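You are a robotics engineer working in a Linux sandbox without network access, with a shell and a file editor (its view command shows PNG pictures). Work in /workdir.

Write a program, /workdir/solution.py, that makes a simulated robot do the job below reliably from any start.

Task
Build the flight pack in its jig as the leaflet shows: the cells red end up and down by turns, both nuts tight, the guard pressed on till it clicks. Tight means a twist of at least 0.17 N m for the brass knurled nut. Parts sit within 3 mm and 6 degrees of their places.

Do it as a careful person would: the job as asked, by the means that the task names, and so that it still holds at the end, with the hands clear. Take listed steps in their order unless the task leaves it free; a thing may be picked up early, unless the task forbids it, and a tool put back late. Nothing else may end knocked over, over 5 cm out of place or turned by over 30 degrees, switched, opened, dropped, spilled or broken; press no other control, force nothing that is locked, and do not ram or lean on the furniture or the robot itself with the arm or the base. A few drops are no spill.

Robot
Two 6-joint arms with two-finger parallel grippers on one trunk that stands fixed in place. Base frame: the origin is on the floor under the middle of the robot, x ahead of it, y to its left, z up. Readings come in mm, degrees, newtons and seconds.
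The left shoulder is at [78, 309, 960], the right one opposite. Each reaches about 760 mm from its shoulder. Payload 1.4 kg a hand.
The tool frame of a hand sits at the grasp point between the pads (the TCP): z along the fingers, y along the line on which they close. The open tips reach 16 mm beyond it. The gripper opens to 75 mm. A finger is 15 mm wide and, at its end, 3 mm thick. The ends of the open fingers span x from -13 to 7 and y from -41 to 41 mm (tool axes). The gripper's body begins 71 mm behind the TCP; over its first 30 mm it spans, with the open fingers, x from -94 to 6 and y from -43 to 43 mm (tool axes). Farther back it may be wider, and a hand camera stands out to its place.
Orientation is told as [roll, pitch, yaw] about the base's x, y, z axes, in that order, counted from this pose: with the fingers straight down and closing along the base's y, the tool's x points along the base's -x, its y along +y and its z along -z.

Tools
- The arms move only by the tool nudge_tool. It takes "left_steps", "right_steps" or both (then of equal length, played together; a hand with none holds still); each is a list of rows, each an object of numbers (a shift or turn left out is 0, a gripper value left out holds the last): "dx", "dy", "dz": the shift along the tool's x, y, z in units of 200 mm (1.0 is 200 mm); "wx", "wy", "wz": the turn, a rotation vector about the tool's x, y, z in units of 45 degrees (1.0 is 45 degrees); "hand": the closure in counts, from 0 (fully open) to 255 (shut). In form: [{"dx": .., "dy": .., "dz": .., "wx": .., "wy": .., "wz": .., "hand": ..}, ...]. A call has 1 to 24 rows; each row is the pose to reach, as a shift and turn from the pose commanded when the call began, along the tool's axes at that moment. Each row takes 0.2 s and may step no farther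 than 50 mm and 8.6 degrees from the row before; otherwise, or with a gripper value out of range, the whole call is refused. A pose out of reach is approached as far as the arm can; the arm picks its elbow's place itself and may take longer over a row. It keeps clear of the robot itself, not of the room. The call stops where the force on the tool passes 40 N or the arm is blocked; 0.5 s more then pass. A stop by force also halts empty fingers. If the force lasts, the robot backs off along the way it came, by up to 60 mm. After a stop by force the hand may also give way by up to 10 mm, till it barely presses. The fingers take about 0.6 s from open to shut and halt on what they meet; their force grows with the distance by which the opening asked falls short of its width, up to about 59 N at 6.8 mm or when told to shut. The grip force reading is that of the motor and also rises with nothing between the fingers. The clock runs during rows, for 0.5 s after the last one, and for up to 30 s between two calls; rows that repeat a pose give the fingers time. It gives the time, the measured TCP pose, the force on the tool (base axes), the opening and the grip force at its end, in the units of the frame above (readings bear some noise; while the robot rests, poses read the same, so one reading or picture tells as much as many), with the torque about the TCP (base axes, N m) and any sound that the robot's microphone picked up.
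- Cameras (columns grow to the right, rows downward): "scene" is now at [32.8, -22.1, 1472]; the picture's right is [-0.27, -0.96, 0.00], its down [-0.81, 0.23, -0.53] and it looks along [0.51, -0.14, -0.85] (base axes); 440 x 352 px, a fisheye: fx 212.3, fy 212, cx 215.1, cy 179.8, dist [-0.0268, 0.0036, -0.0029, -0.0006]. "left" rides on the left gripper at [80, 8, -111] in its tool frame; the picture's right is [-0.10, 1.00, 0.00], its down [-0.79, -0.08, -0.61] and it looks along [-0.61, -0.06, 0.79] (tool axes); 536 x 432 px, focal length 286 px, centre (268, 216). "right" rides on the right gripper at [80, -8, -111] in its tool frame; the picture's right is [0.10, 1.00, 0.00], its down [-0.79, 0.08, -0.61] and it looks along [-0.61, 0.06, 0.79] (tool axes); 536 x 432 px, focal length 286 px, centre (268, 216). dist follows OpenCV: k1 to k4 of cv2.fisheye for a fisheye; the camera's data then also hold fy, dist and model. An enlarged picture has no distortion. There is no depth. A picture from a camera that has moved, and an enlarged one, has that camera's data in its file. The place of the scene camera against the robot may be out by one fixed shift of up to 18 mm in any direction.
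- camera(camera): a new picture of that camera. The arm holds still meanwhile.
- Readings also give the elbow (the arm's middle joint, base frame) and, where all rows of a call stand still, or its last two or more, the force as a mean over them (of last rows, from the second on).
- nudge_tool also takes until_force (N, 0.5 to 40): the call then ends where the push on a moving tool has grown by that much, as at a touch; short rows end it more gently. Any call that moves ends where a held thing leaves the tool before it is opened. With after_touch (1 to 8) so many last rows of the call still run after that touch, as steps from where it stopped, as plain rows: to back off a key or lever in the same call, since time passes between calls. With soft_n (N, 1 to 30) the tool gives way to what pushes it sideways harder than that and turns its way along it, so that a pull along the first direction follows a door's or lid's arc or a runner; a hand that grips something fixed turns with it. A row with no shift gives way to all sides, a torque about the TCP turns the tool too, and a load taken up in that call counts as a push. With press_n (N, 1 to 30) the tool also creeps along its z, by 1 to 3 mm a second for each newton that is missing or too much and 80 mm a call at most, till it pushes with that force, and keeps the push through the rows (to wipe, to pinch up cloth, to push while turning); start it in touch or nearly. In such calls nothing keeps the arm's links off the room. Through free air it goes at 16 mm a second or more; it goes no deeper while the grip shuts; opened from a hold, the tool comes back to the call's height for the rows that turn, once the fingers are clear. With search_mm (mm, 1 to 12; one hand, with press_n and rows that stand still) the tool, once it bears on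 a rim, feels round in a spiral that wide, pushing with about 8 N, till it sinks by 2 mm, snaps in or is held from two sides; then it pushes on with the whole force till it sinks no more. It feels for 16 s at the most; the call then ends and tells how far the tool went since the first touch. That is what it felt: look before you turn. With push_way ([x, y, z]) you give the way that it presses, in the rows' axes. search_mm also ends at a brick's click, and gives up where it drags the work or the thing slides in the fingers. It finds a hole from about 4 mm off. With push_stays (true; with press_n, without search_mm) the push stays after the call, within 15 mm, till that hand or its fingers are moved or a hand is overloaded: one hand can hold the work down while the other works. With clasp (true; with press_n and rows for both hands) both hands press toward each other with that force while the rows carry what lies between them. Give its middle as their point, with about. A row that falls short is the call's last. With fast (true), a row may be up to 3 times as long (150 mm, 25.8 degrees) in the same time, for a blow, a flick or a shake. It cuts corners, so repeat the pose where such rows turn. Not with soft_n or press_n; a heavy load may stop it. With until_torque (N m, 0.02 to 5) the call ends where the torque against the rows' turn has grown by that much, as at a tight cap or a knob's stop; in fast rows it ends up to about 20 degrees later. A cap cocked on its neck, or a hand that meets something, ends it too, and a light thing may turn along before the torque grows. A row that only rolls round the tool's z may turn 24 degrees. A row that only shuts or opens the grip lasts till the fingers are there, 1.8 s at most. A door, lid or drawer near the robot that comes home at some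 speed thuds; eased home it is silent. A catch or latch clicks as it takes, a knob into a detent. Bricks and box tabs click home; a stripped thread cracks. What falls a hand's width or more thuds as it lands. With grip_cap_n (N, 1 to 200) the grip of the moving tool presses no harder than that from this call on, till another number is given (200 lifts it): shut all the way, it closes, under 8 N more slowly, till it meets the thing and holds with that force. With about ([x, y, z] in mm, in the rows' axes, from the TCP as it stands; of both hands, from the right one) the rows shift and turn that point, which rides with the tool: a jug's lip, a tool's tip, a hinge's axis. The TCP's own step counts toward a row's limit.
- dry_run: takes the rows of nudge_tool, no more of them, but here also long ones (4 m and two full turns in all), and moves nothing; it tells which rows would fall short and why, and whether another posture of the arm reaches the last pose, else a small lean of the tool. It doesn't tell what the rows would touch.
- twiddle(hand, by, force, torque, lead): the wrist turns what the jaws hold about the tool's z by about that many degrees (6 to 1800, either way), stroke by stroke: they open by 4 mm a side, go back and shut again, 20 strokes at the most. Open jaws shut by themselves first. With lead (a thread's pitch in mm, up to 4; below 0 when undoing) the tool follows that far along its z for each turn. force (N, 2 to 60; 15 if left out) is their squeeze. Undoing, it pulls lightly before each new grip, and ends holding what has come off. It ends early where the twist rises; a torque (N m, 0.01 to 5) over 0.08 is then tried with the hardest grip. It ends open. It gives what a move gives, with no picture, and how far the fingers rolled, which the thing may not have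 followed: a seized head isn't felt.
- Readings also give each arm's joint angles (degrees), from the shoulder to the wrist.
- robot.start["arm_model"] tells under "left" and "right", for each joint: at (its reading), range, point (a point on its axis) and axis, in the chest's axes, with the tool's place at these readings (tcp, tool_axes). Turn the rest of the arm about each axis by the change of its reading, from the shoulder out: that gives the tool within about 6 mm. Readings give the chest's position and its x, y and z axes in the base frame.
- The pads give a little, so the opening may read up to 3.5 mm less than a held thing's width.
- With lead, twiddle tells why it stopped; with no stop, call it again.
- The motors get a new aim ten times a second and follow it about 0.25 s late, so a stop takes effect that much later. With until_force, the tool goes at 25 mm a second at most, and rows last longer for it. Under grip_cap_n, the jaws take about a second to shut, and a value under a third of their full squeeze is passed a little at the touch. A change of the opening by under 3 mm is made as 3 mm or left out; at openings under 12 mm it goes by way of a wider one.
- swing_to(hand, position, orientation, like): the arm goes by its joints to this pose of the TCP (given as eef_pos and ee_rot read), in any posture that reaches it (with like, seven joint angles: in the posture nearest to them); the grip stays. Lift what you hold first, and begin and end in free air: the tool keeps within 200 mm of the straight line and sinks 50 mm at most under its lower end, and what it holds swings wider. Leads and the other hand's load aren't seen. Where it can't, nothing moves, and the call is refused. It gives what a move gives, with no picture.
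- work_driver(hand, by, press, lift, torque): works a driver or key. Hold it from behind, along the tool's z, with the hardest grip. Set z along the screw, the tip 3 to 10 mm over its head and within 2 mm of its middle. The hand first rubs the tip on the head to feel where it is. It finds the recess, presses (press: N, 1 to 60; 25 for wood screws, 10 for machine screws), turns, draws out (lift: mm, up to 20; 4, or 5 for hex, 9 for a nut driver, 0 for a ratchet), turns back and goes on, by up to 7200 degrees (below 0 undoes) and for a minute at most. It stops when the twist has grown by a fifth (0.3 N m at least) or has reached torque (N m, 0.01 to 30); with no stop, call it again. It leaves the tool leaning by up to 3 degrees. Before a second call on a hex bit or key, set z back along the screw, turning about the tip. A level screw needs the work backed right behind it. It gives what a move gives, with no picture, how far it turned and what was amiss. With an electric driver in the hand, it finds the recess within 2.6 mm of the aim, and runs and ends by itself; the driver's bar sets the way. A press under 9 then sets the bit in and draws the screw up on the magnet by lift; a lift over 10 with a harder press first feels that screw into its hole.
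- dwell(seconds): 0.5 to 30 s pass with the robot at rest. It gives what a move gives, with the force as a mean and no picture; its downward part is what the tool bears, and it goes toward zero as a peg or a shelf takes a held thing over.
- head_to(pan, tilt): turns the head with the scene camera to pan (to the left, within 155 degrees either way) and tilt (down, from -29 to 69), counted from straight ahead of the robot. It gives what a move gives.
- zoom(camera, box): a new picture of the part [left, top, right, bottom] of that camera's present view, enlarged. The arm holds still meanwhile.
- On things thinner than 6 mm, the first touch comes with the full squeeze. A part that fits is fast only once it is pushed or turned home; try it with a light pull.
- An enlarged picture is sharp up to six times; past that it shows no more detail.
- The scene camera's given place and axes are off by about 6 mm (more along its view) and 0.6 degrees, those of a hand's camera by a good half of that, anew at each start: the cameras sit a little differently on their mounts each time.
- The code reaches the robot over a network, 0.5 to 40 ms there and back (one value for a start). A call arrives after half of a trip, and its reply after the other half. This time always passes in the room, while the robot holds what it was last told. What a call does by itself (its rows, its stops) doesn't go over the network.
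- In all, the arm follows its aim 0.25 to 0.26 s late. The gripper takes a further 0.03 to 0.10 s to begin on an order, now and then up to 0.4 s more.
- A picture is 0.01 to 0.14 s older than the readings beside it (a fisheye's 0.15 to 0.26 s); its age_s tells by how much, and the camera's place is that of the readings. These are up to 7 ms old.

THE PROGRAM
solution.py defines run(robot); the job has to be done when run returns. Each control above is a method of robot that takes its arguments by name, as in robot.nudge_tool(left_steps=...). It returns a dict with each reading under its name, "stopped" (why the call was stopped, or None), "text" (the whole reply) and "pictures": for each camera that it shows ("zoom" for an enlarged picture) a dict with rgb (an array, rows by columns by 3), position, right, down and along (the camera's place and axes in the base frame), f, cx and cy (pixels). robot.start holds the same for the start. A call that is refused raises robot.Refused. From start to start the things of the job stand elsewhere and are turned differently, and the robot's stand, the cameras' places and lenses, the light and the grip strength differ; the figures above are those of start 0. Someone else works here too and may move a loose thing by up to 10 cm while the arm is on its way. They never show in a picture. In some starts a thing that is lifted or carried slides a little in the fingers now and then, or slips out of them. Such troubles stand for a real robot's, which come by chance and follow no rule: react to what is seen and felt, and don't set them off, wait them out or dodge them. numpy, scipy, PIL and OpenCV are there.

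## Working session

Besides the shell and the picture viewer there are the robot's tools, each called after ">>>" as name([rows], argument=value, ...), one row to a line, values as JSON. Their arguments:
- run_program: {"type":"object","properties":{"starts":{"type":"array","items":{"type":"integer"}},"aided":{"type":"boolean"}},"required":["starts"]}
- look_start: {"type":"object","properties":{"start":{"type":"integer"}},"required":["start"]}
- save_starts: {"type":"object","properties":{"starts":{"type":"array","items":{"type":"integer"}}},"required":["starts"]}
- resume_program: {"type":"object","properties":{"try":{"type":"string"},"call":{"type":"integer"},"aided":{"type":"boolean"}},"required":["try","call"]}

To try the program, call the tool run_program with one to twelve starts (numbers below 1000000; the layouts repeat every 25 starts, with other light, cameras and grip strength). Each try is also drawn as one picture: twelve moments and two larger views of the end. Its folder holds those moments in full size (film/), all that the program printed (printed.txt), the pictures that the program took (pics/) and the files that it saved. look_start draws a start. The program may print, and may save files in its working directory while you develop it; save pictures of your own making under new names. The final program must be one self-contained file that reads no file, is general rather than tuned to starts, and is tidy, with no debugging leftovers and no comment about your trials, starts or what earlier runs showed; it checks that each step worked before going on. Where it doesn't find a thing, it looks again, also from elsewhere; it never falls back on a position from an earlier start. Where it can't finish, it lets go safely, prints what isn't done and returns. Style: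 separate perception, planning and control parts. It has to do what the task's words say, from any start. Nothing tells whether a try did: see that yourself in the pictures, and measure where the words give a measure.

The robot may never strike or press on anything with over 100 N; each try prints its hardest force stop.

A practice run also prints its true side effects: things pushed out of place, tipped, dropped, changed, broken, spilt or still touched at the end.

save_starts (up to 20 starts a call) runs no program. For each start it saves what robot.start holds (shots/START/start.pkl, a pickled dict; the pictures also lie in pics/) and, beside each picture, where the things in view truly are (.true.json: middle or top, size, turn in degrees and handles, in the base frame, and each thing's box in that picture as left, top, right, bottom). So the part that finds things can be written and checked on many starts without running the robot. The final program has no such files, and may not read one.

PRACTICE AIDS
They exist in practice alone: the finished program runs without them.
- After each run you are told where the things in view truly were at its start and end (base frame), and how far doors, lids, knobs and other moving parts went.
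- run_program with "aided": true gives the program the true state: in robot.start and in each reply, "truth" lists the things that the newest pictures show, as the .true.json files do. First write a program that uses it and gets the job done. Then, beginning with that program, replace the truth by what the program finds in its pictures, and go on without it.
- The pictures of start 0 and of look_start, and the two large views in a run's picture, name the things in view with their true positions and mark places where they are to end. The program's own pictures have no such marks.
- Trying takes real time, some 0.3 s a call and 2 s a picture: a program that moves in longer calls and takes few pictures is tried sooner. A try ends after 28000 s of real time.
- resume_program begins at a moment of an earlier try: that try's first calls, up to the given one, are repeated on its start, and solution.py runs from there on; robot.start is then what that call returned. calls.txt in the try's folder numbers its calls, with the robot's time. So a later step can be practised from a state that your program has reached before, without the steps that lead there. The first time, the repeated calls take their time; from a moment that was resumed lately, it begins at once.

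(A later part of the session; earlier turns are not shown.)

```bash
cd /workdir; cat src/i_plan.py
```

```text
TIP = np.array([0.0, 0.0, 10.0])
TIP_CORNERS = np.array([[6.2, 0, 16], [-5.8, 0, 16], [-26.5, 0, -12.8]])
FULL_OPENING = 75.0
LEAST_ROOM = 5 * DEG
LEAST_GAP = 1.2
LIFT = 30.0
REGRASP_COST = 3.0


class Surroundings:
    """Tells how far the gripper and what it holds stay from the things on the table and from the room."""

    FAR = 40.0
    FINGERS = FINGER_HULLS[1]
    FINGER_CORNERS = np.vstack([hull.corners for hull in FINGERS])
    PALM_CORNERS = np.vstack([hull.corners for hull in PALM_HULLS])

    def __init__(self, scene, without=()):
        bodies = [body for body in [*scene.bodies, scene.leaflet] if body not in without]
        self.points = np.vstack([body.skin for body in bodies]).T.astype(np.float32, order='C')
        self.walls = np.array([-inverse(wall)[0] for wall in scene.walls])

    def near(self, frame, low, high):
        """The points near a box, in its frame."""
        back = inverse(frame).astype(np.float32)
        local = back[:3, :3] @ self.points + back[:3, 3:]
        return local[:, ((local > low[:, None] - self.FAR) & (local < high[:, None] + self.FAR)).all(0)].T

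    def from_walls(self, points):
        return (points @ self.walls[:, :3].T + self.walls[:, 3]).min()

    def from_hulls(self, hulls, points):
        return min((hull.planes[:, :3] @ points.T + hull.planes[:, 3:]).max(0).min(initial=self.FAR) for hull in hulls)

    def gripper(self, tool, opening, extra=np.zeros((0, 3))):
        """Extra points count as things too; the bulky parts behind the fingers are given a wider berth."""
        local = np.vstack([self.near(tool, np.array([-100, -66, -200]), np.array([100, 66, 16])),
                           apply(inverse(tool), extra)])
        folded = np.c_[local[:, 0], np.abs(local[:, 1]) - opening / 2, local[:, 2]]
        fingers = self.FINGER_CORNERS + (0, opening / 2, 0)
        bulk = apply(tool, np.vstack([self.PALM_CORNERS, fingers[16:], fingers[16:] * (1, -1, 1)]))
        tips = apply(tool, np.vstack([fingers[:8], fingers[:8] * (1, -1, 1)]))
        bulk_gap = min(self.from_hulls(PALM_HULLS, local), bulk[:, 2].min() - TABLE_Z, self.from_walls(bulk))
        return min(self.from_hulls(self.FINGERS, folded), self.from_walls(tips), bulk_gap - 4)

    def part(self, shape, place):
        local = self.near(place, shape.low, shape.high)
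        gap = self.FAR
        for p in shape.solids:
            out = np.abs(local - (p.x, p.y, (p.z0 + p.z1) / 2)) - (p.hx, p.hy, (p.z1 - p.z0) / 2)
            if p.round:
                out = np.c_[np.hypot(local[:, 0] - p.x, local[:, 1] - p.y) - p.r, out[:, 2]]
            gap = (np.linalg.norm(np.maximum(out, 0), axis=1) + np.minimum(out.max(1), 0)).min(initial=gap)
        return min(gap, self.from_walls(apply(place, shape.corners)))

    def travel(self, tool, opening, held):
        """Clearance in free flight, where the table counts as well."""
        gap = min(self.gripper(tool, opening), lowest_corner(tool, TIP_CORNERS) - TABLE_Z)
        if held is not None:
            place = tool @ held.local
            gap = min(gap, self.part(held.shape, place), apply(place, held.shape.corners)[:, 2].min() - TABLE_Z)
        return gap


def lowest_corner(poses, corners):
    return poses[..., 2, 3] + (poses[..., 2, :3] @ corners.T).min(-1)


class Grasps:
    """The ways to hold a kind of part: tool poses in its frame, its width between the fingers, and a cost."""

    def __init__(self, spots, turns, leans=range(-50, 51, 5)):
        """Spots give where the fingertips go and what that costs; turns give the closing way and the width."""
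        rows = []
        for (*point, cost), (turn, width), lean in itertools.product(spots, turns.items(), leans):
            axes = rot(UP * turn * DEG) @ rot((0, lean * DEG, 0)) @ FINGERS_DOWN
            rows.append((pose(point - axes @ TIP, axes), width, cost))
        self.holds, self.widths, self.costs = map(np.array, zip(*rows))


def bar_spots(heights):
    return [(x, 0, z, (x / 45) ** 2 + cost) for x in (-72, *range(-60, 61, 15), 72) for z, cost in heights.items()]


ANY_LEAN = range(-180, 180, 5)
FLAT_BAR_GRASPS = Grasps(bar_spots({7.8: 0, 9.6: 0.3, 11.5: 1.5}), {0: 27, 180: 27})
GRASPS = dict(
    shell=Grasps(bar_spots({18.5: 0, 21: 0.3})[2:-2], {0: 27, 180: 27}), spacer=FLAT_BAR_GRASPS, cover=FLAT_BAR_GRASPS,
    board=Grasps([(CONNECTOR_X, 0, 12.6, 0)], {0: 13.2, 90: 21, 180: 13.2, 270: 21}),
    cell=Grasps([(0, 0, 53, 0), (0, 0, 12, 0), (0, 0, 58, 0.5), (0, 0, 7, 0.5)], {0: 18}, ANY_LEAN),
    nut=Grasps([(0, 0, 9.5, 0), (0, 0, 11, 0.2)], {0: 22.6}, ANY_LEAN),
    guard=Grasps([(0, 0, 9, 0), (0, 0, 11, 0.2)], {0: 13.2, 90: 20.8, 180: 13.2, 270: 20.8}, ANY_LEAN))


@cache
def spins(name, round_count=36):
    """The turns about its own z that leave a kind of part looking the same."""
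    count = SYMMETRY[name] or round_count
    return np.array([flat_pose(0, 0, 0, 2 * np.pi * k / count) for k in range(count)])


def reach_costs(arm, tools, rise):
    """Infinite where the arm cannot hold the tool so; low for an upright hand and joints far from their ends."""
    costs = np.full(tools.shape[:-2], np.inf)
    sound = (tools[..., 2, 2] < -0.4) & (np.abs(tools[..., 2, 1]) < 0.2)
    sound[sound] = ((lowest_corner(tools[sound], TIP_CORNERS) > TABLE_Z + 0.9)
                    & (lowest_corner(tools[sound], Surroundings.PALM_CORNERS) > TABLE_Z + 5))
    tools = tools[sound]
    lean = np.arccos(np.minimum(-tools[:, 2, 2], 1)) / (42 * DEG)
    tools[:, :3, 3] -= arm.errors.base_shift
    room = arm.kin.solve(tools)[1]
    tools[:, 2, 3] += rise
    room = np.minimum(room, arm.kin.solve(tools)[1])
    cost = 3 * np.maximum(0, 1 - room / (20 * DEG)) ** 2 + lean ** 4 + 0.5 * lean ** 2
    costs[sound] = np.where(room > LEAST_ROOM, cost, np.inf)
    return costs


class Stop:
    """A place where a part is taken or left, how far the hand must rise over it, and how much its costs weigh."""

    def __init__(self, name, place, rise, around, weight=1.0):
        self.name, self.place, self.rise, self.around, self.weight = name, place, rise, around, weight
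        self.itself = apply(place, SHAPES[name].skin)
        self.gaps, self.reach = {}, {}

    def tools(self, picks=slice(None)):
        return (self.place @ spins(self.name))[None] @ GRASPS[self.name].holds[picks, None]

    def reach_costs(self, arm):
        if arm not in self.reach:
            self.reach[arm] = self.weight * reach_costs(arm, self.tools(), self.rise)
        return self.reach[arm]

    def clearance(self, grasp, spin):
        """The gripper's clearance on the way down, and the opening that gives the most of it."""
        if (grasp, spin) not in self.gaps:
            tool, width = self.tools([grasp])[0, spin], GRASPS[self.name].widths[grasp]
            shut, options = self.around.gripper(tool, width) + 2, []
            for play in (9.0, 6.0, 3.5):
                gap = min(play, shut)
                for height in np.linspace(0, self.rise, 4):
                    if gap >= LEAST_GAP:
                        gap = min(gap, self.around.gripper(shifted(tool, UP * height), width + 2 * play, self.itself))
                options.append((gap, width + 2 * play))
                if gap >= min(0.7 * play, shut) or gap < -7:
                    break
            self.gaps[grasp, spin] = max(options)
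        return self.gaps[grasp, spin]

    def best_spin(self, arm, grasp):
        """The cheapest of the part's like-looking turns for a grasp: cost, tool pose and opening."""
        best, costs = (np.inf, None, None), self.reach_costs(arm)[grasp]
        for spin in np.argsort(costs):
            if costs[spin] >= best[0]:
                break
            gap, opening = self.clearance(grasp, spin)
            cost = costs[spin] + self.weight * 2.5 * max(0, 1 - gap / 6) ** 2
            if gap >= LEAST_GAP and cost < best[0]:
                best = (cost, self.tools([grasp])[0, spin], opening)
        return best

    def least_costs(self, arms):
        """For each arm and grasp, the cost as far as reach alone tells."""
        return np.array([self.reach_costs(arm).min(1) for arm in arms])

    def full_costs(self, arms):
        return np.array([[self.best_spin(arm, k)[0] for k in range(len(GRASPS[self.name].holds))] for arm in arms])


class Transfer:
    """One arm takes a part with one grasp and leaves it elsewhere."""

    def __init__(self, arm, grasp, cost, source, target):
        self.arm, self.grasp, self.cost, self.source, self.target = arm, grasp, cost, source, target
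        self.part = self.slot = None
        self.width = GRASPS[target.name].widths[grasp]
        _, take_tool, self.take_opening = source.best_spin(arm, grasp)
        _, leave_tool, self.leave_opening = target.best_spin(arm, grasp)
        self.hold = inverse(source.place) @ take_tool
        self.place = leave_tool @ inverse(self.hold)


def plan_transfer(arms, source, target, extra=0.0, limit=np.inf):
    """The cheapest way to move a part between two stops with one grasp, or None; extra costs go by arm and grasp."""
    own = GRASPS[source.name].costs + np.array([[0.25 * arm.parked] for arm in arms]) + extra
    bounds = own + source.least_costs(arms) + target.least_costs(arms)
    best = None
    for side, grasp in zip(*np.unravel_index(np.argsort(bounds, axis=None), bounds.shape)):
        if bounds[side, grasp] >= limit:
            break
        cost = own[side, grasp] + source.best_spin(arms[side], grasp)[0]
        if cost < limit:
            cost += target.best_spin(arms[side], grasp)[0]
        if cost < limit:
            best, limit = Transfer(arms[side], grasp, cost, source, target), cost
    return best


def clear_rise(scene, part):
    """How far a part has to be lifted to come free of what is round it."""
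    others = Surroundings(scene, [part])
    return next((rise for rise in np.arange(LIFT, 90, 10)
                 if others.part(part.shape, shifted(part.world, UP * (rise - 8))) > 0.5), 90)


def table_stops(scene, part, count, random):
    """Free places on the table where a part could be put down, with room for the fingers round it."""
    around, jig = Surroundings(scene, [part]), shifted(scene.jig.world, (18, 0, 0))
    rests, stops = [rest for rest in RESTS[part.name] if rest != OVER or part.name == 'cell'], []
    for _ in range(40 * count):
        x, y, yaw = random.uniform((scene.front, -520, 0), (620, 520, 2 * np.pi))
        place = flat_pose(x, y, TABLE_Z, yaw) @ resting(part.name, rests[len(stops) % len(rests)])
        corners = apply(place, part.shape.corners)
        off_jig = (np.abs(apply(inverse(jig), corners)[:, :2]) - (130, 78)).max(1).min() > 0
        if corners[:, 0].min() > scene.front + 20 and off_jig and around.part(part.shape, place) > 24:
            stops.append(Stop(part.name, place, LIFT, around))
            if len(stops) == count:
                break
    return stops


def plan_by_way_of(arms, source, stops, goal, extra=0.0, limit=np.inf):
    """The first transfer of the cheapest way to a goal with one to three stops on the table, or None."""
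    own = GRASPS[source.name].costs + REGRASP_COST
    there = np.array([stop.least_costs(arms) for stop in stops], np.float32)
    holding = goal.full_costs(arms)
    for _ in range(3):
        onward = (there + own + holding).min((1, 2))
        holding = np.minimum(holding, (there + onward[:, None, None]).min(0))
    onward = np.minimum(onward, 50)
    bounds = (there + source.full_costs(arms) + extra).min((1, 2)) + onward
    best = None
    for k in np.argsort(bounds)[:30]:
        if bounds[k] >= limit:
            break
        plan = plan_transfer(arms, source, stops[k], extra, limit - onward[k])
        check = plan and plan_transfer(arms, stops[k], goal)
        if plan:
            plan.cost += check.cost + REGRASP_COST if check else onward[k] + 1
            if plan.cost < limit:
                best, limit = plan, plan.cost
    return best


class Pull:
    """Shut fingertips go down behind one end of a flat bar and swing that end round toward the arm."""

    TIP_HEIGHT, START_GAP = 1.5, 11.0

    def __init__(self, arm, part, contact, angle, axes):
        self.arm, self.part, self.contact, self.angle, self.axes = arm, part, np.array(contact), angle, axes
        self.cost, self.slot = np.inf, None

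    def places(self):
        """Friction makes the bar turn about a point beyond its middle."""
        x, y = self.contact
        pivot = pose((x - np.sign(x) * np.hypot(x, self.part.shape.high[0]), 0, 0))
        angles = -np.sign(x * y) * np.arange(0, self.angle + 0.01, 3 * DEG)
        return np.array([self.part.world @ pivot @ flat_pose(0, 0, 0, angle) @ inverse(pivot) for angle in angles])

    def tools(self):
        """Tool poses from a start clear of the bar; the finger's front edge bears on the bar's far top edge."""
        edge = np.r_[self.contact, self.part.shape.high[2]]
        start = apply(self.part.world, edge + (0, np.sign(edge[1]) * self.START_GAP, 0))
        points = np.array([start, *(apply(place, edge) for place in self.places())])
        way = self.axes[:, 2]
        corners = points + way * (TABLE_Z + self.TIP_HEIGHT - points[:, 2:]) / way[2]
        return np.array([pose(corner - self.axes @ TIP_CORNERS[0], self.axes) for corner in corners])


def plan_pull(arms, part, scene, goal):
    """The pull that leaves a bar where it is easiest to go on with it, or None."""
    around, with_part = Surroundings(scene, [part]), Surroundings(scene)
    holding, options = goal.full_costs(arms), []
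    for x, y, angle in box_points((-70, -52, 52, 70), (-13.5, 13.5), np.array([30, 45, 60, 75]) * DEG):
        places = Pull(None, part, (x, y), angle, None).places()
        onward = 0
        for place in places[[-3, -1]]:
            there = Stop(part.name, place, LIFT, around).least_costs(arms) + GRASPS[part.name].costs
            onward = max(onward, min((there + holding).min(), there.min() + REGRASP_COST + 4))
        crowding = max(0, 6 - min(around.part(part.shape, place) for place in places[2::2]))
        at_edge = apply(places[-1], part.shape.corners)[:, 0].min() < scene.front + 30
        for arm, turn, lean in box_points(arms, (-20, 0, 20), range(20, 51, 5)) if not at_edge else []:
            way = apply(part.world, (x, y, 0)) - arm.kin.base
            axes = rot(UP * (np.arctan2(way[1], way[0]) + turn * DEG)) @ rot((0, -lean * DEG, 0)) @ FINGERS_DOWN
            pull = Pull(arm, part, (x, y), angle, axes)
            if np.isfinite(onward):
                reach = reach_costs(arm, pull.tools()[[0, -1]], LIFT).max()
                pull.cost = onward + 0.6 * reach + crowding + 2 * angle + abs(turn) / 40
                options.append(pull)
    for pull in sorted(options, key=lambda pull: pull.cost)[:300]:
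        tools = pull.tools()
        descent = [with_part.gripper(shifted(tools[0], UP * height), 0) for height in (0, LIFT / 2, LIFT)]
        if np.isfinite(pull.cost) and min(descent) > 2 and min(around.gripper(tool, 0) for tool in tools[::2]) > 3:
            return pull
    return None


def plan_put_down(arm, scene, random):
    """A near, free place on the table that suits the grip on a held part, and the opening to let go of it with."""
    part, options = arm.held, []
    for stop in table_stops(scene, part, 300, random):
        places = stop.place @ spins(part.name)
        costs = reach_costs(arm, places @ inverse(part.local), LIFT)
        costs += np.linalg.norm(stop.place[:3, 3] - part.centre) / 100
        options.append((costs.min(), places[costs.argmin()], stop.around))
    for cost, place, around in sorted(options, key=lambda option: option[0]):
        if np.isfinite(cost) and around.gripper(place @ inverse(part.local), arm.opening + 14) > 3:
            return place, arm.opening + 14
    raise Trouble(f'no place to put the {part.name} down')


class Planner:
    """Chooses the next move toward filling a slot: the part itself, a new grasp on it, or something in its way."""

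    FAIR_COST = 9.0

    def __init__(self, scene, arms):
        self.scene, self.arms = scene, arms
        self.random = np.random.default_rng(0)
        self.doubts = {name: np.zeros((len(arms), len(grasps.holds))) for name, grasps in GRASPS.items()}

    def distrust(self, plan):
        """Makes grasps like one that failed a little dearer."""
        if isinstance(plan, Pull):
            return
        holds = GRASPS[plan.part.name].holds
        apart = ((holds - holds[plan.grasp])[:, :3] ** 2 / (0.15, 0.15, 0.15, 400)).sum((1, 2))
        self.doubts[plan.part.name][self.arms.index(plan.arm)] += np.exp(-apart)

    def source(self, part):
        return Stop(part.name, part.world, clear_rise(self.scene, part), Surroundings(self.scene, [part]))

    def goal(self, part, slot):
        place = self.scene.base_for(slot).world @ slot.local
        return Stop(part.name, place, slot.rise, Surroundings(self.scene, [part]), 1.5)

    def by_table(self, part, source, goal, limit=np.inf):
        stops = table_stops(self.scene, part, 250, self.random)
        return plan_by_way_of(self.arms, source, stops, goal, self.doubts[part.name], limit)

    def aside(self, part):
        """A move that takes a part out of the way, to where it will be easy to fetch."""
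        source = self.source(part)
        plan = self.by_table(part, source, self.goal(part, next(slot for slot in SLOTS if slot.name == part.name)))
        for stop in table_stops(self.scene, part, 40, self.random) if plan is None else []:
            plan = plan or plan_transfer(self.arms, source, stop, self.doubts[part.name])
        if plan:
            plan.part = part
        return plan

    def onward(self, parts, slot):
        """The cheapest move that brings one of the parts to the slot, or nearer to it."""
        best, limit = None, np.inf
        ends = {part: (self.source(part), self.goal(part, slot)) for part in parts}
        for part in parts:
            plan = plan_transfer(self.arms, *ends[part], self.doubts[part.name], limit)
            if plan:
                plan.part, plan.slot, best, limit = part, slot, plan, plan.cost
        for part in sorted(parts, key=lambda part: -part.world[2, 2] * slot.local[2, 2])[:3]:
            plan = self.by_table(part, *ends[part], limit) if limit > self.FAIR_COST else None
            if plan:
                plan.part, best, limit = part, plan, plan.cost
        if limit > self.FAIR_COST + 3 and slot.name in ('spacer', 'cover') and not is_propped(parts[0]):
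            pull = plan_pull(self.arms, parts[0], self.scene, ends[parts[0]][1])
            best = pull if pull and pull.cost < limit + 3 else best
        return best

    def next_move(self, slot):
        loose, parts = self.scene.loose(), self.scene.loose(slot.name)
        if not parts:
            raise Trouble(f'no {slot.name} was found')
        parts = [part for part in parts if part.lies_on(self.scene.jig)] or parts
        for body in loose:
            if body not in parts and any(body.lies_on(under) for under in [self.scene.jig, *parts]):
                plan = self.aside(body)
                if plan:
                    return plan
        plan = self.onward(parts, slot)
        gaps = {body: Surroundings(self.scene, [b for b in self.scene.bodies if b is not body]).part(part.shape, part.world)
                for part in parts[:1] for body in loose if body not in parts and plan is None}
        for body in sorted(gaps, key=gaps.get):
            plan = plan or (self.aside(body) if gaps[body] < Surroundings.FAR else None)
        if plan is None:
            raise Trouble(f'no way to move the {slot.name}')
        return plan


class Stroke:
    """The turn that an arm gives a nut on its post with one grip, clockwise from above."""

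    OPENING = 44.0
    STEP, LONGEST = 5 * DEG, 170 * DEG
    HOLDS = Grasps([(0, 0, 14, 0)], {0: 23}, range(-55, 56, 5)).holds

    def __init__(self, arm, nut, hold, start, span):
        self.arm, self.nut, self.hold, self.start, self.span = arm, nut, hold, start, span

    def tool(self, angle, lift=0.0):
        return flat_pose(*(self.nut.world[:3, 3] + UP * lift), self.start - angle) @ self.hold

    def angles(self, end):
        return np.linspace(0, end, int(end / (8 * DEG)) + 2)

    def way_back(self, start):
        """Postures that take the open fingers back in an arch, well above the cover."""
        arch = [(start * (1 - share), 10 * np.sin(np.pi * share) ** 0.7) for share in np.linspace(0.05, 0.95, 13)]
        return [self.arm.posture_for(self.tool(angle, lift)) for angle, lift in [*arch, (0, 0)]]

    def turned(self):
        """How far the hand has turned since the stroke's start."""
        return wrap(self.start - yaw_of(self.arm.tool.world @ inverse(self.hold)) - self.span / 2) + self.span / 2


def plan_stroke(arms, nut, around):
    """The longest stroke for a nut on its post, with the hand not leaning more than need be."""
    best, best_worth = None, -np.inf
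    seat = apply(nut.parent.world, (nut.local[0, 3], 0, COVER_TOP))
    turns = np.array([flat_pose(*seat, yaw) for yaw in np.arange(0, 2 * np.pi - 0.01, Stroke.STEP)])
    for hold in Stroke.HOLDS:
        tools = turns @ hold
        clear = np.array([around.gripper(tool, Stroke.OPENING) > 2 for tool in tools])
        for arm in arms:
            span = -Stroke.STEP
            for k, fits in enumerate(np.tile(clear & (reach_costs(arm, tools, 16) < 4), 2)):
                span = min(span + Stroke.STEP, Stroke.LONGEST) if fits else -Stroke.STEP
                worth = np.log(max(span, 0.01)) - 0.8 * np.arccos(-hold[2, 2]) - 0.05 * arm.parked
                if span > 25 * DEG and worth > best_worth:
                    best, best_worth = Stroke(arm, nut, hold, k * Stroke.STEP, span), worth
    if best is None:
        raise Trouble('the nut is out of reach')
    return best


TRAVEL_GAP = 20.0
ROW_SPAN = np.array([3.6, 3.6, 4.5, 6.0, 6.0, 7.0]) * DEG
LEAST_SHOULDER = -12 * DEG
SWING_FIRST = np.array([0.85, 0.15, 0.15, 0.15, 0.5, 0.5])


def row_marks(route):
    """After how many rows each posture of a route is reached."""
    return np.r_[0, np.cumsum(np.abs(np.diff(route, axis=0) / ROW_SPAN).max(1) + 1e-6)]


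def raised_posture(kin, q, level, tuck, held):
    """The posture with the elbow bent further and the shoulder tipped back till hand and part are above a level."""
    for lift in np.arange(0, 50, 2) * DEG:
        out = q + np.array([0, -lift - tuck / 2, tuck, lift - tuck / 2, 0, 0])
        out[2] += min(0, out[1] - LEAST_SHOULDER)
        out[1] = max(out[1], LEAST_SHOULDER)
        out = np.clip(out, kin.limits[:, 0] + LEAST_ROOM, kin.limits[:, 1] - LEAST_ROOM)
        tool = kin.forward(out)
        lowest = lowest_corner(tool, TIP_CORNERS)
        if held is not None:
            lowest = min(lowest, apply(tool @ held.local, held.shape.corners)[:, 2].min())
        if lowest >= TABLE_Z + level:
            break
    return out


def route_shortfall(arm, around, route, limit):
    """How much the clearance along a route falls short of what is wanted; less is wanted near its ends."""
    lengths = np.r_[0, np.cumsum(np.abs(np.diff(route, axis=0) * (500, 500, 450, 300, 260, 130)).sum(1) + 1e-6)]
    along = np.linspace(0, lengths[-1], int(lengths[-1] / 14) + 2)
    track = np.c_[route, [arm.error_at(q) for q in route]]
    track = np.array([np.interp(along, lengths, column) for column in track.T]).T

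    def gap(k):
        return around.travel(displaced(arm.kin.forward(track[k, :6]), track[k, 6:]), arm.opening, arm.held)

    wanted = np.minimum(np.minimum(gap(0) + 0.2 * along, gap(-1) + 0.2 * along[::-1]) - 3, TRAVEL_GAP)
    shortfall = 0.0
    for k in np.argsort(np.arange(len(along)) % 6, kind='stable'):
        shortfall = max(shortfall, wanted[k] - gap(k))
        if shortfall > limit:
            break
    return shortfall


def plan_route(arm, around, goal):
    """Postures that take the arm to a goal posture clear of everything, as low and direct as may be."""
    routes = [[arm.q, goal]]
    for level, tucks in itertools.product((45, 75, 105, 130, 160, 200), ((0, 0), (20, 0), (0, 20), (35, 35))):
        first, last = (raised_posture(arm.kin, q, level, tuck * DEG, arm.held) for q, tuck in zip(routes[0], tucks))
        inner, outer = sorted((first, last), key=lambda q: q[1])
        routes += [[arm.q, first, last, goal], [arm.q, first, inner + (outer - inner) * SWING_FIRST, last, goal]]
    best, limit = None, 12.0
    for route in sorted(routes, key=lambda route: row_marks(route)[-1]):
        shortfall = route_shortfall(arm, around, route, limit)
        if shortfall < limit:
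            best, limit = route[1:], shortfall
        if limit <= 0:
            break
    if best is None:
        raise Trouble('no clear way for the arm')
    return best
```

```bash
cd /workdir; cat src/a_base.py src/d_parts.py src/h_kin.py src/c_colours.py
```

```text
"""Builds the flight pack in its jig.

The file has four parts: geometry (poses, shapes of the parts), perception (finding the parts and
fitting their shapes to the pictures), planning (reach, clearance, grasps) and control (the arms
and the assembly steps). Lengths are in mm, angles in radians unless a name says degrees.
"""
import itertools
import re
from contextlib import suppress
from functools import cache, partial

import cv2
import numpy as np
from scipy.linalg import block_diag
from scipy.optimize import linprog
from scipy.spatial import ConvexHull
from scipy.spatial.transform import Rotation

cv2.setNumThreads(1)

# ======================================================================================
# Geometry
# ======================================================================================

DEG = np.pi / 180
UP = np.array([0.0, 0.0, 1.0])
FINGERS_DOWN = np.diag([-1.0, 1.0, -1.0])


def unit(v):
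    v = np.asarray(v, float)
    return v / np.maximum(np.linalg.norm(v, axis=-1, keepdims=True), 1e-12)


def rot(vector):
    return Rotation.from_rotvec(vector).as_matrix()


def rotvec(matrix):
    return Rotation.from_matrix(matrix).as_rotvec()


def pose(position=(0, 0, 0), axes=None):
    out = np.eye(4)
    out[:3, 3] = position
    if axes is not None:
        out[:3, :3] = axes
    return out


def flat_pose(x, y, z, yaw=0.0):
    return pose((x, y, z), rot(UP * yaw))


def inverse(t):
    return pose(-t[:3, :3].T @ t[:3, 3], t[:3, :3].T)


def apply(t, points):
    return np.asarray(points, float) @ t[:3, :3].T + t[:3, 3]


def shifted(t, shift):
    return pose(t[:3, 3] + shift, t[:3, :3])


def nudged(t, twist):
    """The pose after a small shift and turn along its own axes."""
    return t @ pose(twist[:3], rot(twist[3:]))


def twist_between(a, b):
    d = inverse(a) @ b
    return np.r_[d[:3, 3], rotvec(d[:3, :3])]


def displaced(tool, error):
    """A pose shifted, and turned about its own origin, along the base axes."""
    return pose(tool[:3, 3] + error[:3], rot(error[3:]) @ tool[:3, :3])


def displacement(a, b):
    return np.r_[b[:3, 3] - a[:3, 3], rotvec(b[:3, :3] @ a[:3, :3].T)]


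def blend(a, b, share):
    turn = rotvec(a[:3, :3].T @ b[:3, :3])
    return pose(a[:3, 3] + share * (b[:3, 3] - a[:3, 3]), a[:3, :3] @ rot(turn * share))


def yaw_of(t):
    return np.arctan2(t[1, 0], t[0, 0])


def tilt_of(t):
    return np.arccos(np.clip(t[2, 2], -1, 1))


def wrap(angle, period=2 * np.pi):
    return (angle + period / 2) % period - period / 2


def orthonormal(matrix):
    u, _, vt = np.linalg.svd(matrix)
    return u @ vt


def levelled(axes):
    """The axes after the least turn that sets one of them upright."""
    k = np.argmax(np.abs(axes[2]))
    nearest = axes[:, k] * np.sign(axes[2, k])
    return rot(unit(np.cross(nearest, UP)) * np.arccos(min(nearest[2], 1))) @ axes


def spread(shift, turn_deg):
    """Standard deviations of a pose along its own axes."""
    return np.r_[np.broadcast_to(shift, 3), np.broadcast_to(turn_deg, 3) * DEG].astype(float)


def lying_spread(freedom, t):
    """A spread given for an upright body, along the axes of one that may lie on its side."""
    return np.sqrt(freedom.reshape(2, 3) ** 2 @ levelled(t[:3, :3]) ** 2).ravel()


class Frame:
    """A pose that may ride on another frame; its home is where it is known to belong there."""

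    def __init__(self, local, parent=None):
        self.local, self.parent, self.home = local, parent, None

    @property
    def world(self):
        return self.local if self.parent is None else self.parent.world @ self.local

    def chain(self):
        return [self] + (self.parent.chain() if self.parent else [])

    def attach(self, parent):
        world = self.world
        self.parent, self.home = parent, None
        self.local = world if parent is None else inverse(parent.world) @ world


POSTS = (-75.0, 75.0)
POCKETS = [(i - 2.5) * 21.5 for i in range(6)]
RACK_HOLES = box_points((-52.0, 0.0, 52.0), (-28.0, 28.0))
CONNECTOR_X = 26.0
POST_TOP = 93.0


def bar(material, height):
    return Prism(material, 0, height, hx=84, hy=13.5, r=3)


def post_holes(radius, height):
    return [Prism(None, 0, height, x=x, r=radius, sides=False) for x in POSTS]


def patch(material, z, **outline):
    return Prism(material, z - 0.1, z + 0.05, rims='t', sides=False, **outline)


# Each shape has its long axis along x, its red end toward -x and its underside at z = 0.
SHAPES = dict(
    jig=Shape([Prism('grey', 5.5, 14.5, hx=94, hy=24, r=4), Prism('wood', 0, 5.5, hx=109.8, hy=34)],
              [Prism(None, 5.5, 14.5, hx=84.6, hy=14.1, sides=False)],
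              [patch('red', 14.55, x=-90, hx=3.9, hy=20), Prism('red', 5.8, 14.1, x=-79, y=-24, hx=13, hy=0.1)]),
    rack=Shape([Prism('wood', 0, 19.6, hx=74, hy=48)],
               [Prism(None, 4, 19.6, x=x, y=y, r=10.1, rims='t', sides=False) for x, y in RACK_HOLES], step=4),
    stand=Shape([Prism('wood', 0, 3.4, hx=62, hy=20)] + [Prism('wood', 3.4, 13.4, x=x, hx=3.9, hy=17.9)
                                                         for x in (-50, 50)], step=4),
    shell=Shape([bar('black', 23.9)] + [Prism(m, 23.9, 54.5, x=x, r=4.45) for m, x in zip(('red', 'steel'), POSTS)]
                + [Prism('steel', 54.5, POST_TOP, x=x, r=2.5, rims='') for x in POSTS],
                [Prism(None, 4, 23.9, x=x, r=9.56, rims='t', sides=False) for x in POCKETS],
                [Prism(('red', 'white')[i % 2], 11.6, 22, x=x, y=y, hx=6.1, hy=0.1)
                 for i, x in enumerate(POCKETS) for y in (-13.5, 13.5)]
                + [patch('gold', 4.05, x=x, r=4.9) for x in POCKETS]),
    cell=Shape([Prism('teal', 0, 52.7, r=9), Prism('red', 52.7, 63.9, r=9, rims='t'),
                Prism('steel', 63.9, 65, r=4.4, rims='t', sides=False)],
               marks=[Prism('steel', -0.05, 0.1, r=7.2, rims='b', sides=False)]),
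    spacer=Shape([bar('orange', 9.8)],
                 [Prism(None, 0, 9.8, x=x, r=9.74, sides=False) for x in POCKETS] + post_holes(2.83, 9.8)),
    board=Shape([bar('green', 1.8), Prism('yellow', 1.8, 12, x=CONNECTOR_X, hx=10.5, hy=6.6, r=1.5, rims='b'),
                 Prism('yellow', 12, 19.4, x=CONNECTOR_X, hx=7.8, hy=4, r=1.5, rims='t')], post_holes(2.87, 1.8),
                [patch('copper', 1.8, x=x, y=-9.3, hx=17.1, hy=1.7) for x in (-43, 0, 43)]),
    cover=Shape([bar('blue', 9.7)],
                post_holes(2.72, 9.7) + [Prism(None, 0, 9.7, x=CONNECTOR_X, hx=11.64, hy=7.64, sides=False)]),
    nut=Shape([Prism('brass', 4.5, 12.5, r=11.5, rims='b'), Prism('brass', 4.5, 13, r=11, rims='t', sides=False),
               Prism('brass', 0, 4.5, r=6.5, rims='b', sides=False)],
              marks=[patch('black', 13, r=2.8), Prism('black', -0.05, 0.1, r=2.8, rims='b', sides=False)], step=1.2),
    guard=Shape([Prism('red', 0, 14.1, hx=10.4, hy=6.6, r=2)],
                [Prism(None, 0, 12, hx=8.4, hy=4.6, rims='b', sides=False)], step=1.5),
    leaflet=Shape([Prism('table', 0, 290, y=5, hx=220, hy=5)], step=14))

# How many times a shape looks the same in a full turn about its z; 0 for a round one.
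SYMMETRY = dict(jig=1, rack=2, stand=2, shell=1, cell=0, spacer=2, board=1, cover=1, nut=0, guard=2)


def resting(name, turn):
    """The pose of a shape that is turned over like that and lies on the plane z = 0, its middle over the origin."""
    shape, axes = SHAPES[name], rot(np.array(turn) * DEG)
    middle = axes @ shape.centre
    return pose((-middle[0], -middle[1], -(shape.corners @ axes.T)[:, 2].min()), axes)


UPRIGHT, OVER, SIDEWAYS, ENDWAYS = (0, 0, 0), (180, 0, 0), (90, 0, 0), (0, 90, 0)
RESTS = dict(shell=[UPRIGHT], spacer=[UPRIGHT], board=[UPRIGHT], cover=[UPRIGHT], cell=[UPRIGHT, OVER, SIDEWAYS],
             nut=[UPRIGHT, OVER, SIDEWAYS], guard=[UPRIGHT, OVER, SIDEWAYS, ENDWAYS])
STOCK = dict(shell=1, board=1, spacer=1, cover=1, cell=6, nut=2, guard=1)


def distinct_yaws(name, rest, step_deg):
    """Turns about the vertical that give a resting shape all its different looks."""
    count = SYMMETRY[name] if rest in (UPRIGHT, OVER) else 1
    return np.arange(0, 360 / count if count else 1, step_deg) * DEG


class Slot:
    """Where a kind of part goes on its base, how far above that it first meets the base, the play that it has
    there, and the height from which it is brought down."""

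    def __init__(self, name, local, entry, play, rise):
        self.name, self.local, self.entry, self.play, self.rise = name, local, entry, play, rise


COVER_TOP = 81.0
THREAD_LENGTH, THREAD_PITCH = 4.7, 0.8
SHELL_SLOT = Slot('shell', pose((0, 0, 6)), 9, 0.6, 28)
CELL_SLOTS = [Slot('cell', pose((x, 0, 4)) @ resting('cell', rest), 19.9, 0.55, 76)
              for first, rest in ((0, UPRIGHT), (1, OVER)) for x in POCKETS[first::2]]
PLATE_SLOTS = [Slot(name, pose((0, 0, level)), POST_TOP - level, 1.0, POST_TOP - level + 18)
               for name, level in (('spacer', 55), ('board', 69), ('cover', 71))]
NUT_SLOTS = [Slot('nut', pose((x, 0, COVER_TOP + THREAD_LENGTH)), POST_TOP - COVER_TOP - THREAD_LENGTH, 1.0, 26)
             for x in POSTS]
GUARD_SLOT = Slot('guard', pose((CONNECTOR_X, 0, COVER_TOP)), 7.4, 0.6, 26)
SLOTS = [SHELL_SLOT, *CELL_SLOTS, *PLATE_SLOTS, *NUT_SLOTS, GUARD_SLOT]
ON_TABLE = Slot('table', np.eye(4), 0, 3.0, 30)


def finger_piece(sections, sign):
    """Sections give z, the front and back x, and the thickness at front and back."""
    return Hull([(x, sign * t, z) for z, front, back, thick, thin in sections
                 for x, t in ((front, 0), (front, thick), (back, 0), (back, thin))])


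FINGER_SECTIONS = [(16, 6.2, -5.8, 2.7, 2.2), (-12.8, 7.8, -26.5, 6.4, 2.5), (-42, 8.6, -46, 17.7, 5),
                   (-68, 9.3, -100, 27.8, 14)]
FINGER_HULLS = {sign: [finger_piece(FINGER_SECTIONS[k:k + 2], sign) for k in range(3)] for sign in (-1, 1)}
PALM_HULLS = [
    Hull(box_points((-96, 10), (-46, 46), (-105, -67))),
    Hull(box_points((-80, -8), (-36, 36), (-200, -105))),
    Hull([(x, y, z) for x, z in ((64, -92), (100, -120), (82, -146), (0, -130), (0, -110)) for y in (-30, 30)])]


# ======================================================================================
# Planning
# ======================================================================================

MOVING_JOINTS = [0, 1, 3, 4, 5, 6]


def skew(v):
    return np.array([[0, -v[2], v[1]], [v[2], 0, -v[0]], [-v[1], v[0], 0]])


class Kinematics:
    """Forward and inverse kinematics of one arm, in the terms of its readings."""

    def __init__(self, start, side):
        model = start['arm_model'][side]
        chest = pose(start['chest position'], orthonormal(np.array(start['chest axes']).T))
        self.zero = np.array(model['at'])[MOVING_JOINTS] * DEG
        self.limits = np.array(model['range'])[MOVING_JOINTS] * DEG
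        self.points = apply(chest, np.array(model['point'])[MOVING_JOINTS])
        self.axes = unit(np.array(model['axis'])[MOVING_JOINTS] @ chest[:3, :3].T)
        self.tool = chest @ pose(model['tcp'], orthonormal(np.array(model['tool_axes']).T))
        tool, points, axes = self.chain(np.array([0, 0, 90, 90, 90, 0]) * DEG)
        self.base = points[0]
        self.signs = np.sign([axes[0, 2], axes[4, 0], axes[5, 2]])
        wrist = np.r_[points[5, :2], points[4, 2]]
        self.wrist = apply(inverse(tool), wrist)
        self.shoulder = np.array([points[1, 0] - self.base[0], points[1, 2]])
        self.upper = points[2, 2] - points[1, 2]
        fore = points[3] - points[2]
        self.fore, self.fore_angle = np.hypot(fore[0], fore[2]), np.arctan2(fore[0], fore[2])
        self.link = points[3, 2] - wrist[2]

    def chain(self, q):
        t, points, axes = np.eye(4), [], []
        for point, axis, angle in zip(self.points, self.axes, q - self.zero):
            points.append(apply(t, point))
            axes.append(t[:3, :3] @ axis)
            k = skew(axis)
            turn = np.eye(3) + np.sin(angle) * k + (1 - np.cos(angle)) * k @ k
            t = t @ pose(point - turn @ point, turn)
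        return t @ self.tool, np.array(points), np.array(axes)

    def forward(self, q):
        return self.chain(q)[0]

    def jacobian(self, q):
        """Shift and turn of the tool along the base axes for each joint."""
        tool, points, axes = self.chain(q)
        return np.vstack([np.cross(axes, tool[:3, 3] - points).T, axes.T])

    def solve(self, tools):
        """Joint angles for one or many tool poses, and the angle left to the nearest limit."""
        axes = tools[..., :3, :3]
        wrist = tools[..., :3, 3] + axes @ self.wrist
        dx, dy = wrist[..., 0] - self.base[0], wrist[..., 1] - self.base[1]
        swing = np.arctan2(dy, dx)
        m = axes @ FINGERS_DOWN
        c, s = np.cos(swing)[..., None], np.sin(swing)[..., None]
        row0, row1 = c * m[..., 0, :] + s * m[..., 1, :], c * m[..., 1, :] - s * m[..., 0, :]
        pitch = np.arctan2(row0[..., 2], m[..., 2, 2])
        side = np.arcsin(np.clip(-row1[..., 2], -1, 1))
        roll = np.arctan2(row1[..., 0], row1[..., 1])
        r = np.hypot(dx, dy) + self.link * np.sin(pitch) - self.shoulder[0]
        z = wrist[..., 2] + self.link * np.cos(pitch) - self.shoulder[1]
        cosine = (r * r + z * z - self.upper ** 2 - self.fore ** 2) / (2 * self.upper * self.fore)
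        bend = np.arccos(np.clip(cosine, -1, 1))
        q2 = np.arctan2(r, z) - np.arctan2(self.fore * np.sin(bend), self.upper + self.fore * np.cos(bend))
        q3 = bend - self.fore_angle + np.pi / 2
        q = np.stack([self.signs[0] * swing, q2, q3, pitch + np.pi - q2 - q3, np.pi / 2 + self.signs[1] * side,
                      self.signs[2] * roll], -1)
        room = np.minimum(q - self.limits[:, 0], self.limits[:, 1] - q).min(-1)
        return q, np.minimum(room, np.where(cosine < 1, (bend - 14 * DEG) / 2, 1 - cosine - 7 * DEG))

    def exact(self, tool):
        q = self.solve(tool)[0]
        for _ in range(2):
            at = self.forward(q)
            miss = np.r_[tool[:3, 3] - at[:3, 3], 200 * rotvec(tool[:3, :3] @ at[:3, :3].T)]
            j = self.jacobian(q) * np.repeat([1, 200], 3)[:, None]
            q = q + np.linalg.solve(j.T @ j + 20 * np.eye(6), j.T @ miss)
        return q



    def fused(self, angles, tool):
        """The posture that suits both the rounded joint readings and the rounded pose reading."""
        scale = 1 / spread(0.1, 0.04)
        j = self.jacobian(angles) * scale[:, None]
        miss = displacement(self.forward(angles), tool) * scale
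        return angles + np.linalg.solve(j.T @ j + np.eye(6) / (0.04 * DEG) ** 2, j.T @ miss)
# Colour of each material on a level and on an upright face, in a picture where the table top reads 200.
COLOURS = dict(
    table=((200, 200, 200), (150, 150, 150)), robot=((24, 24, 24), (24, 24, 24)), black=((43, 45, 50), (19, 20, 21)),
    grey=((108, 114, 124), (50, 50, 52)), white=((190, 190, 190), (135, 137, 136)),
    steel=((148, 146, 143), (106, 105, 106)), wood=((184, 168, 132), (102, 89, 63)), red=((166, 34, 29), (104, 21, 18)),
    orange=((206, 98, 34), (105, 44, 13)), green=((32, 99, 42), (18, 55, 24)), yellow=((201, 169, 41), (132, 106, 12)),
    copper=((160, 118, 38), (100, 72, 24)), gold=((95, 72, 26), (70, 52, 20)), blue=((79, 98, 121), (40, 50, 63)),
    teal=((32, 118, 100), (30, 84, 69)), brass=((146, 104, 31), (122, 92, 34)))
MATERIALS = list(COLOURS)
```

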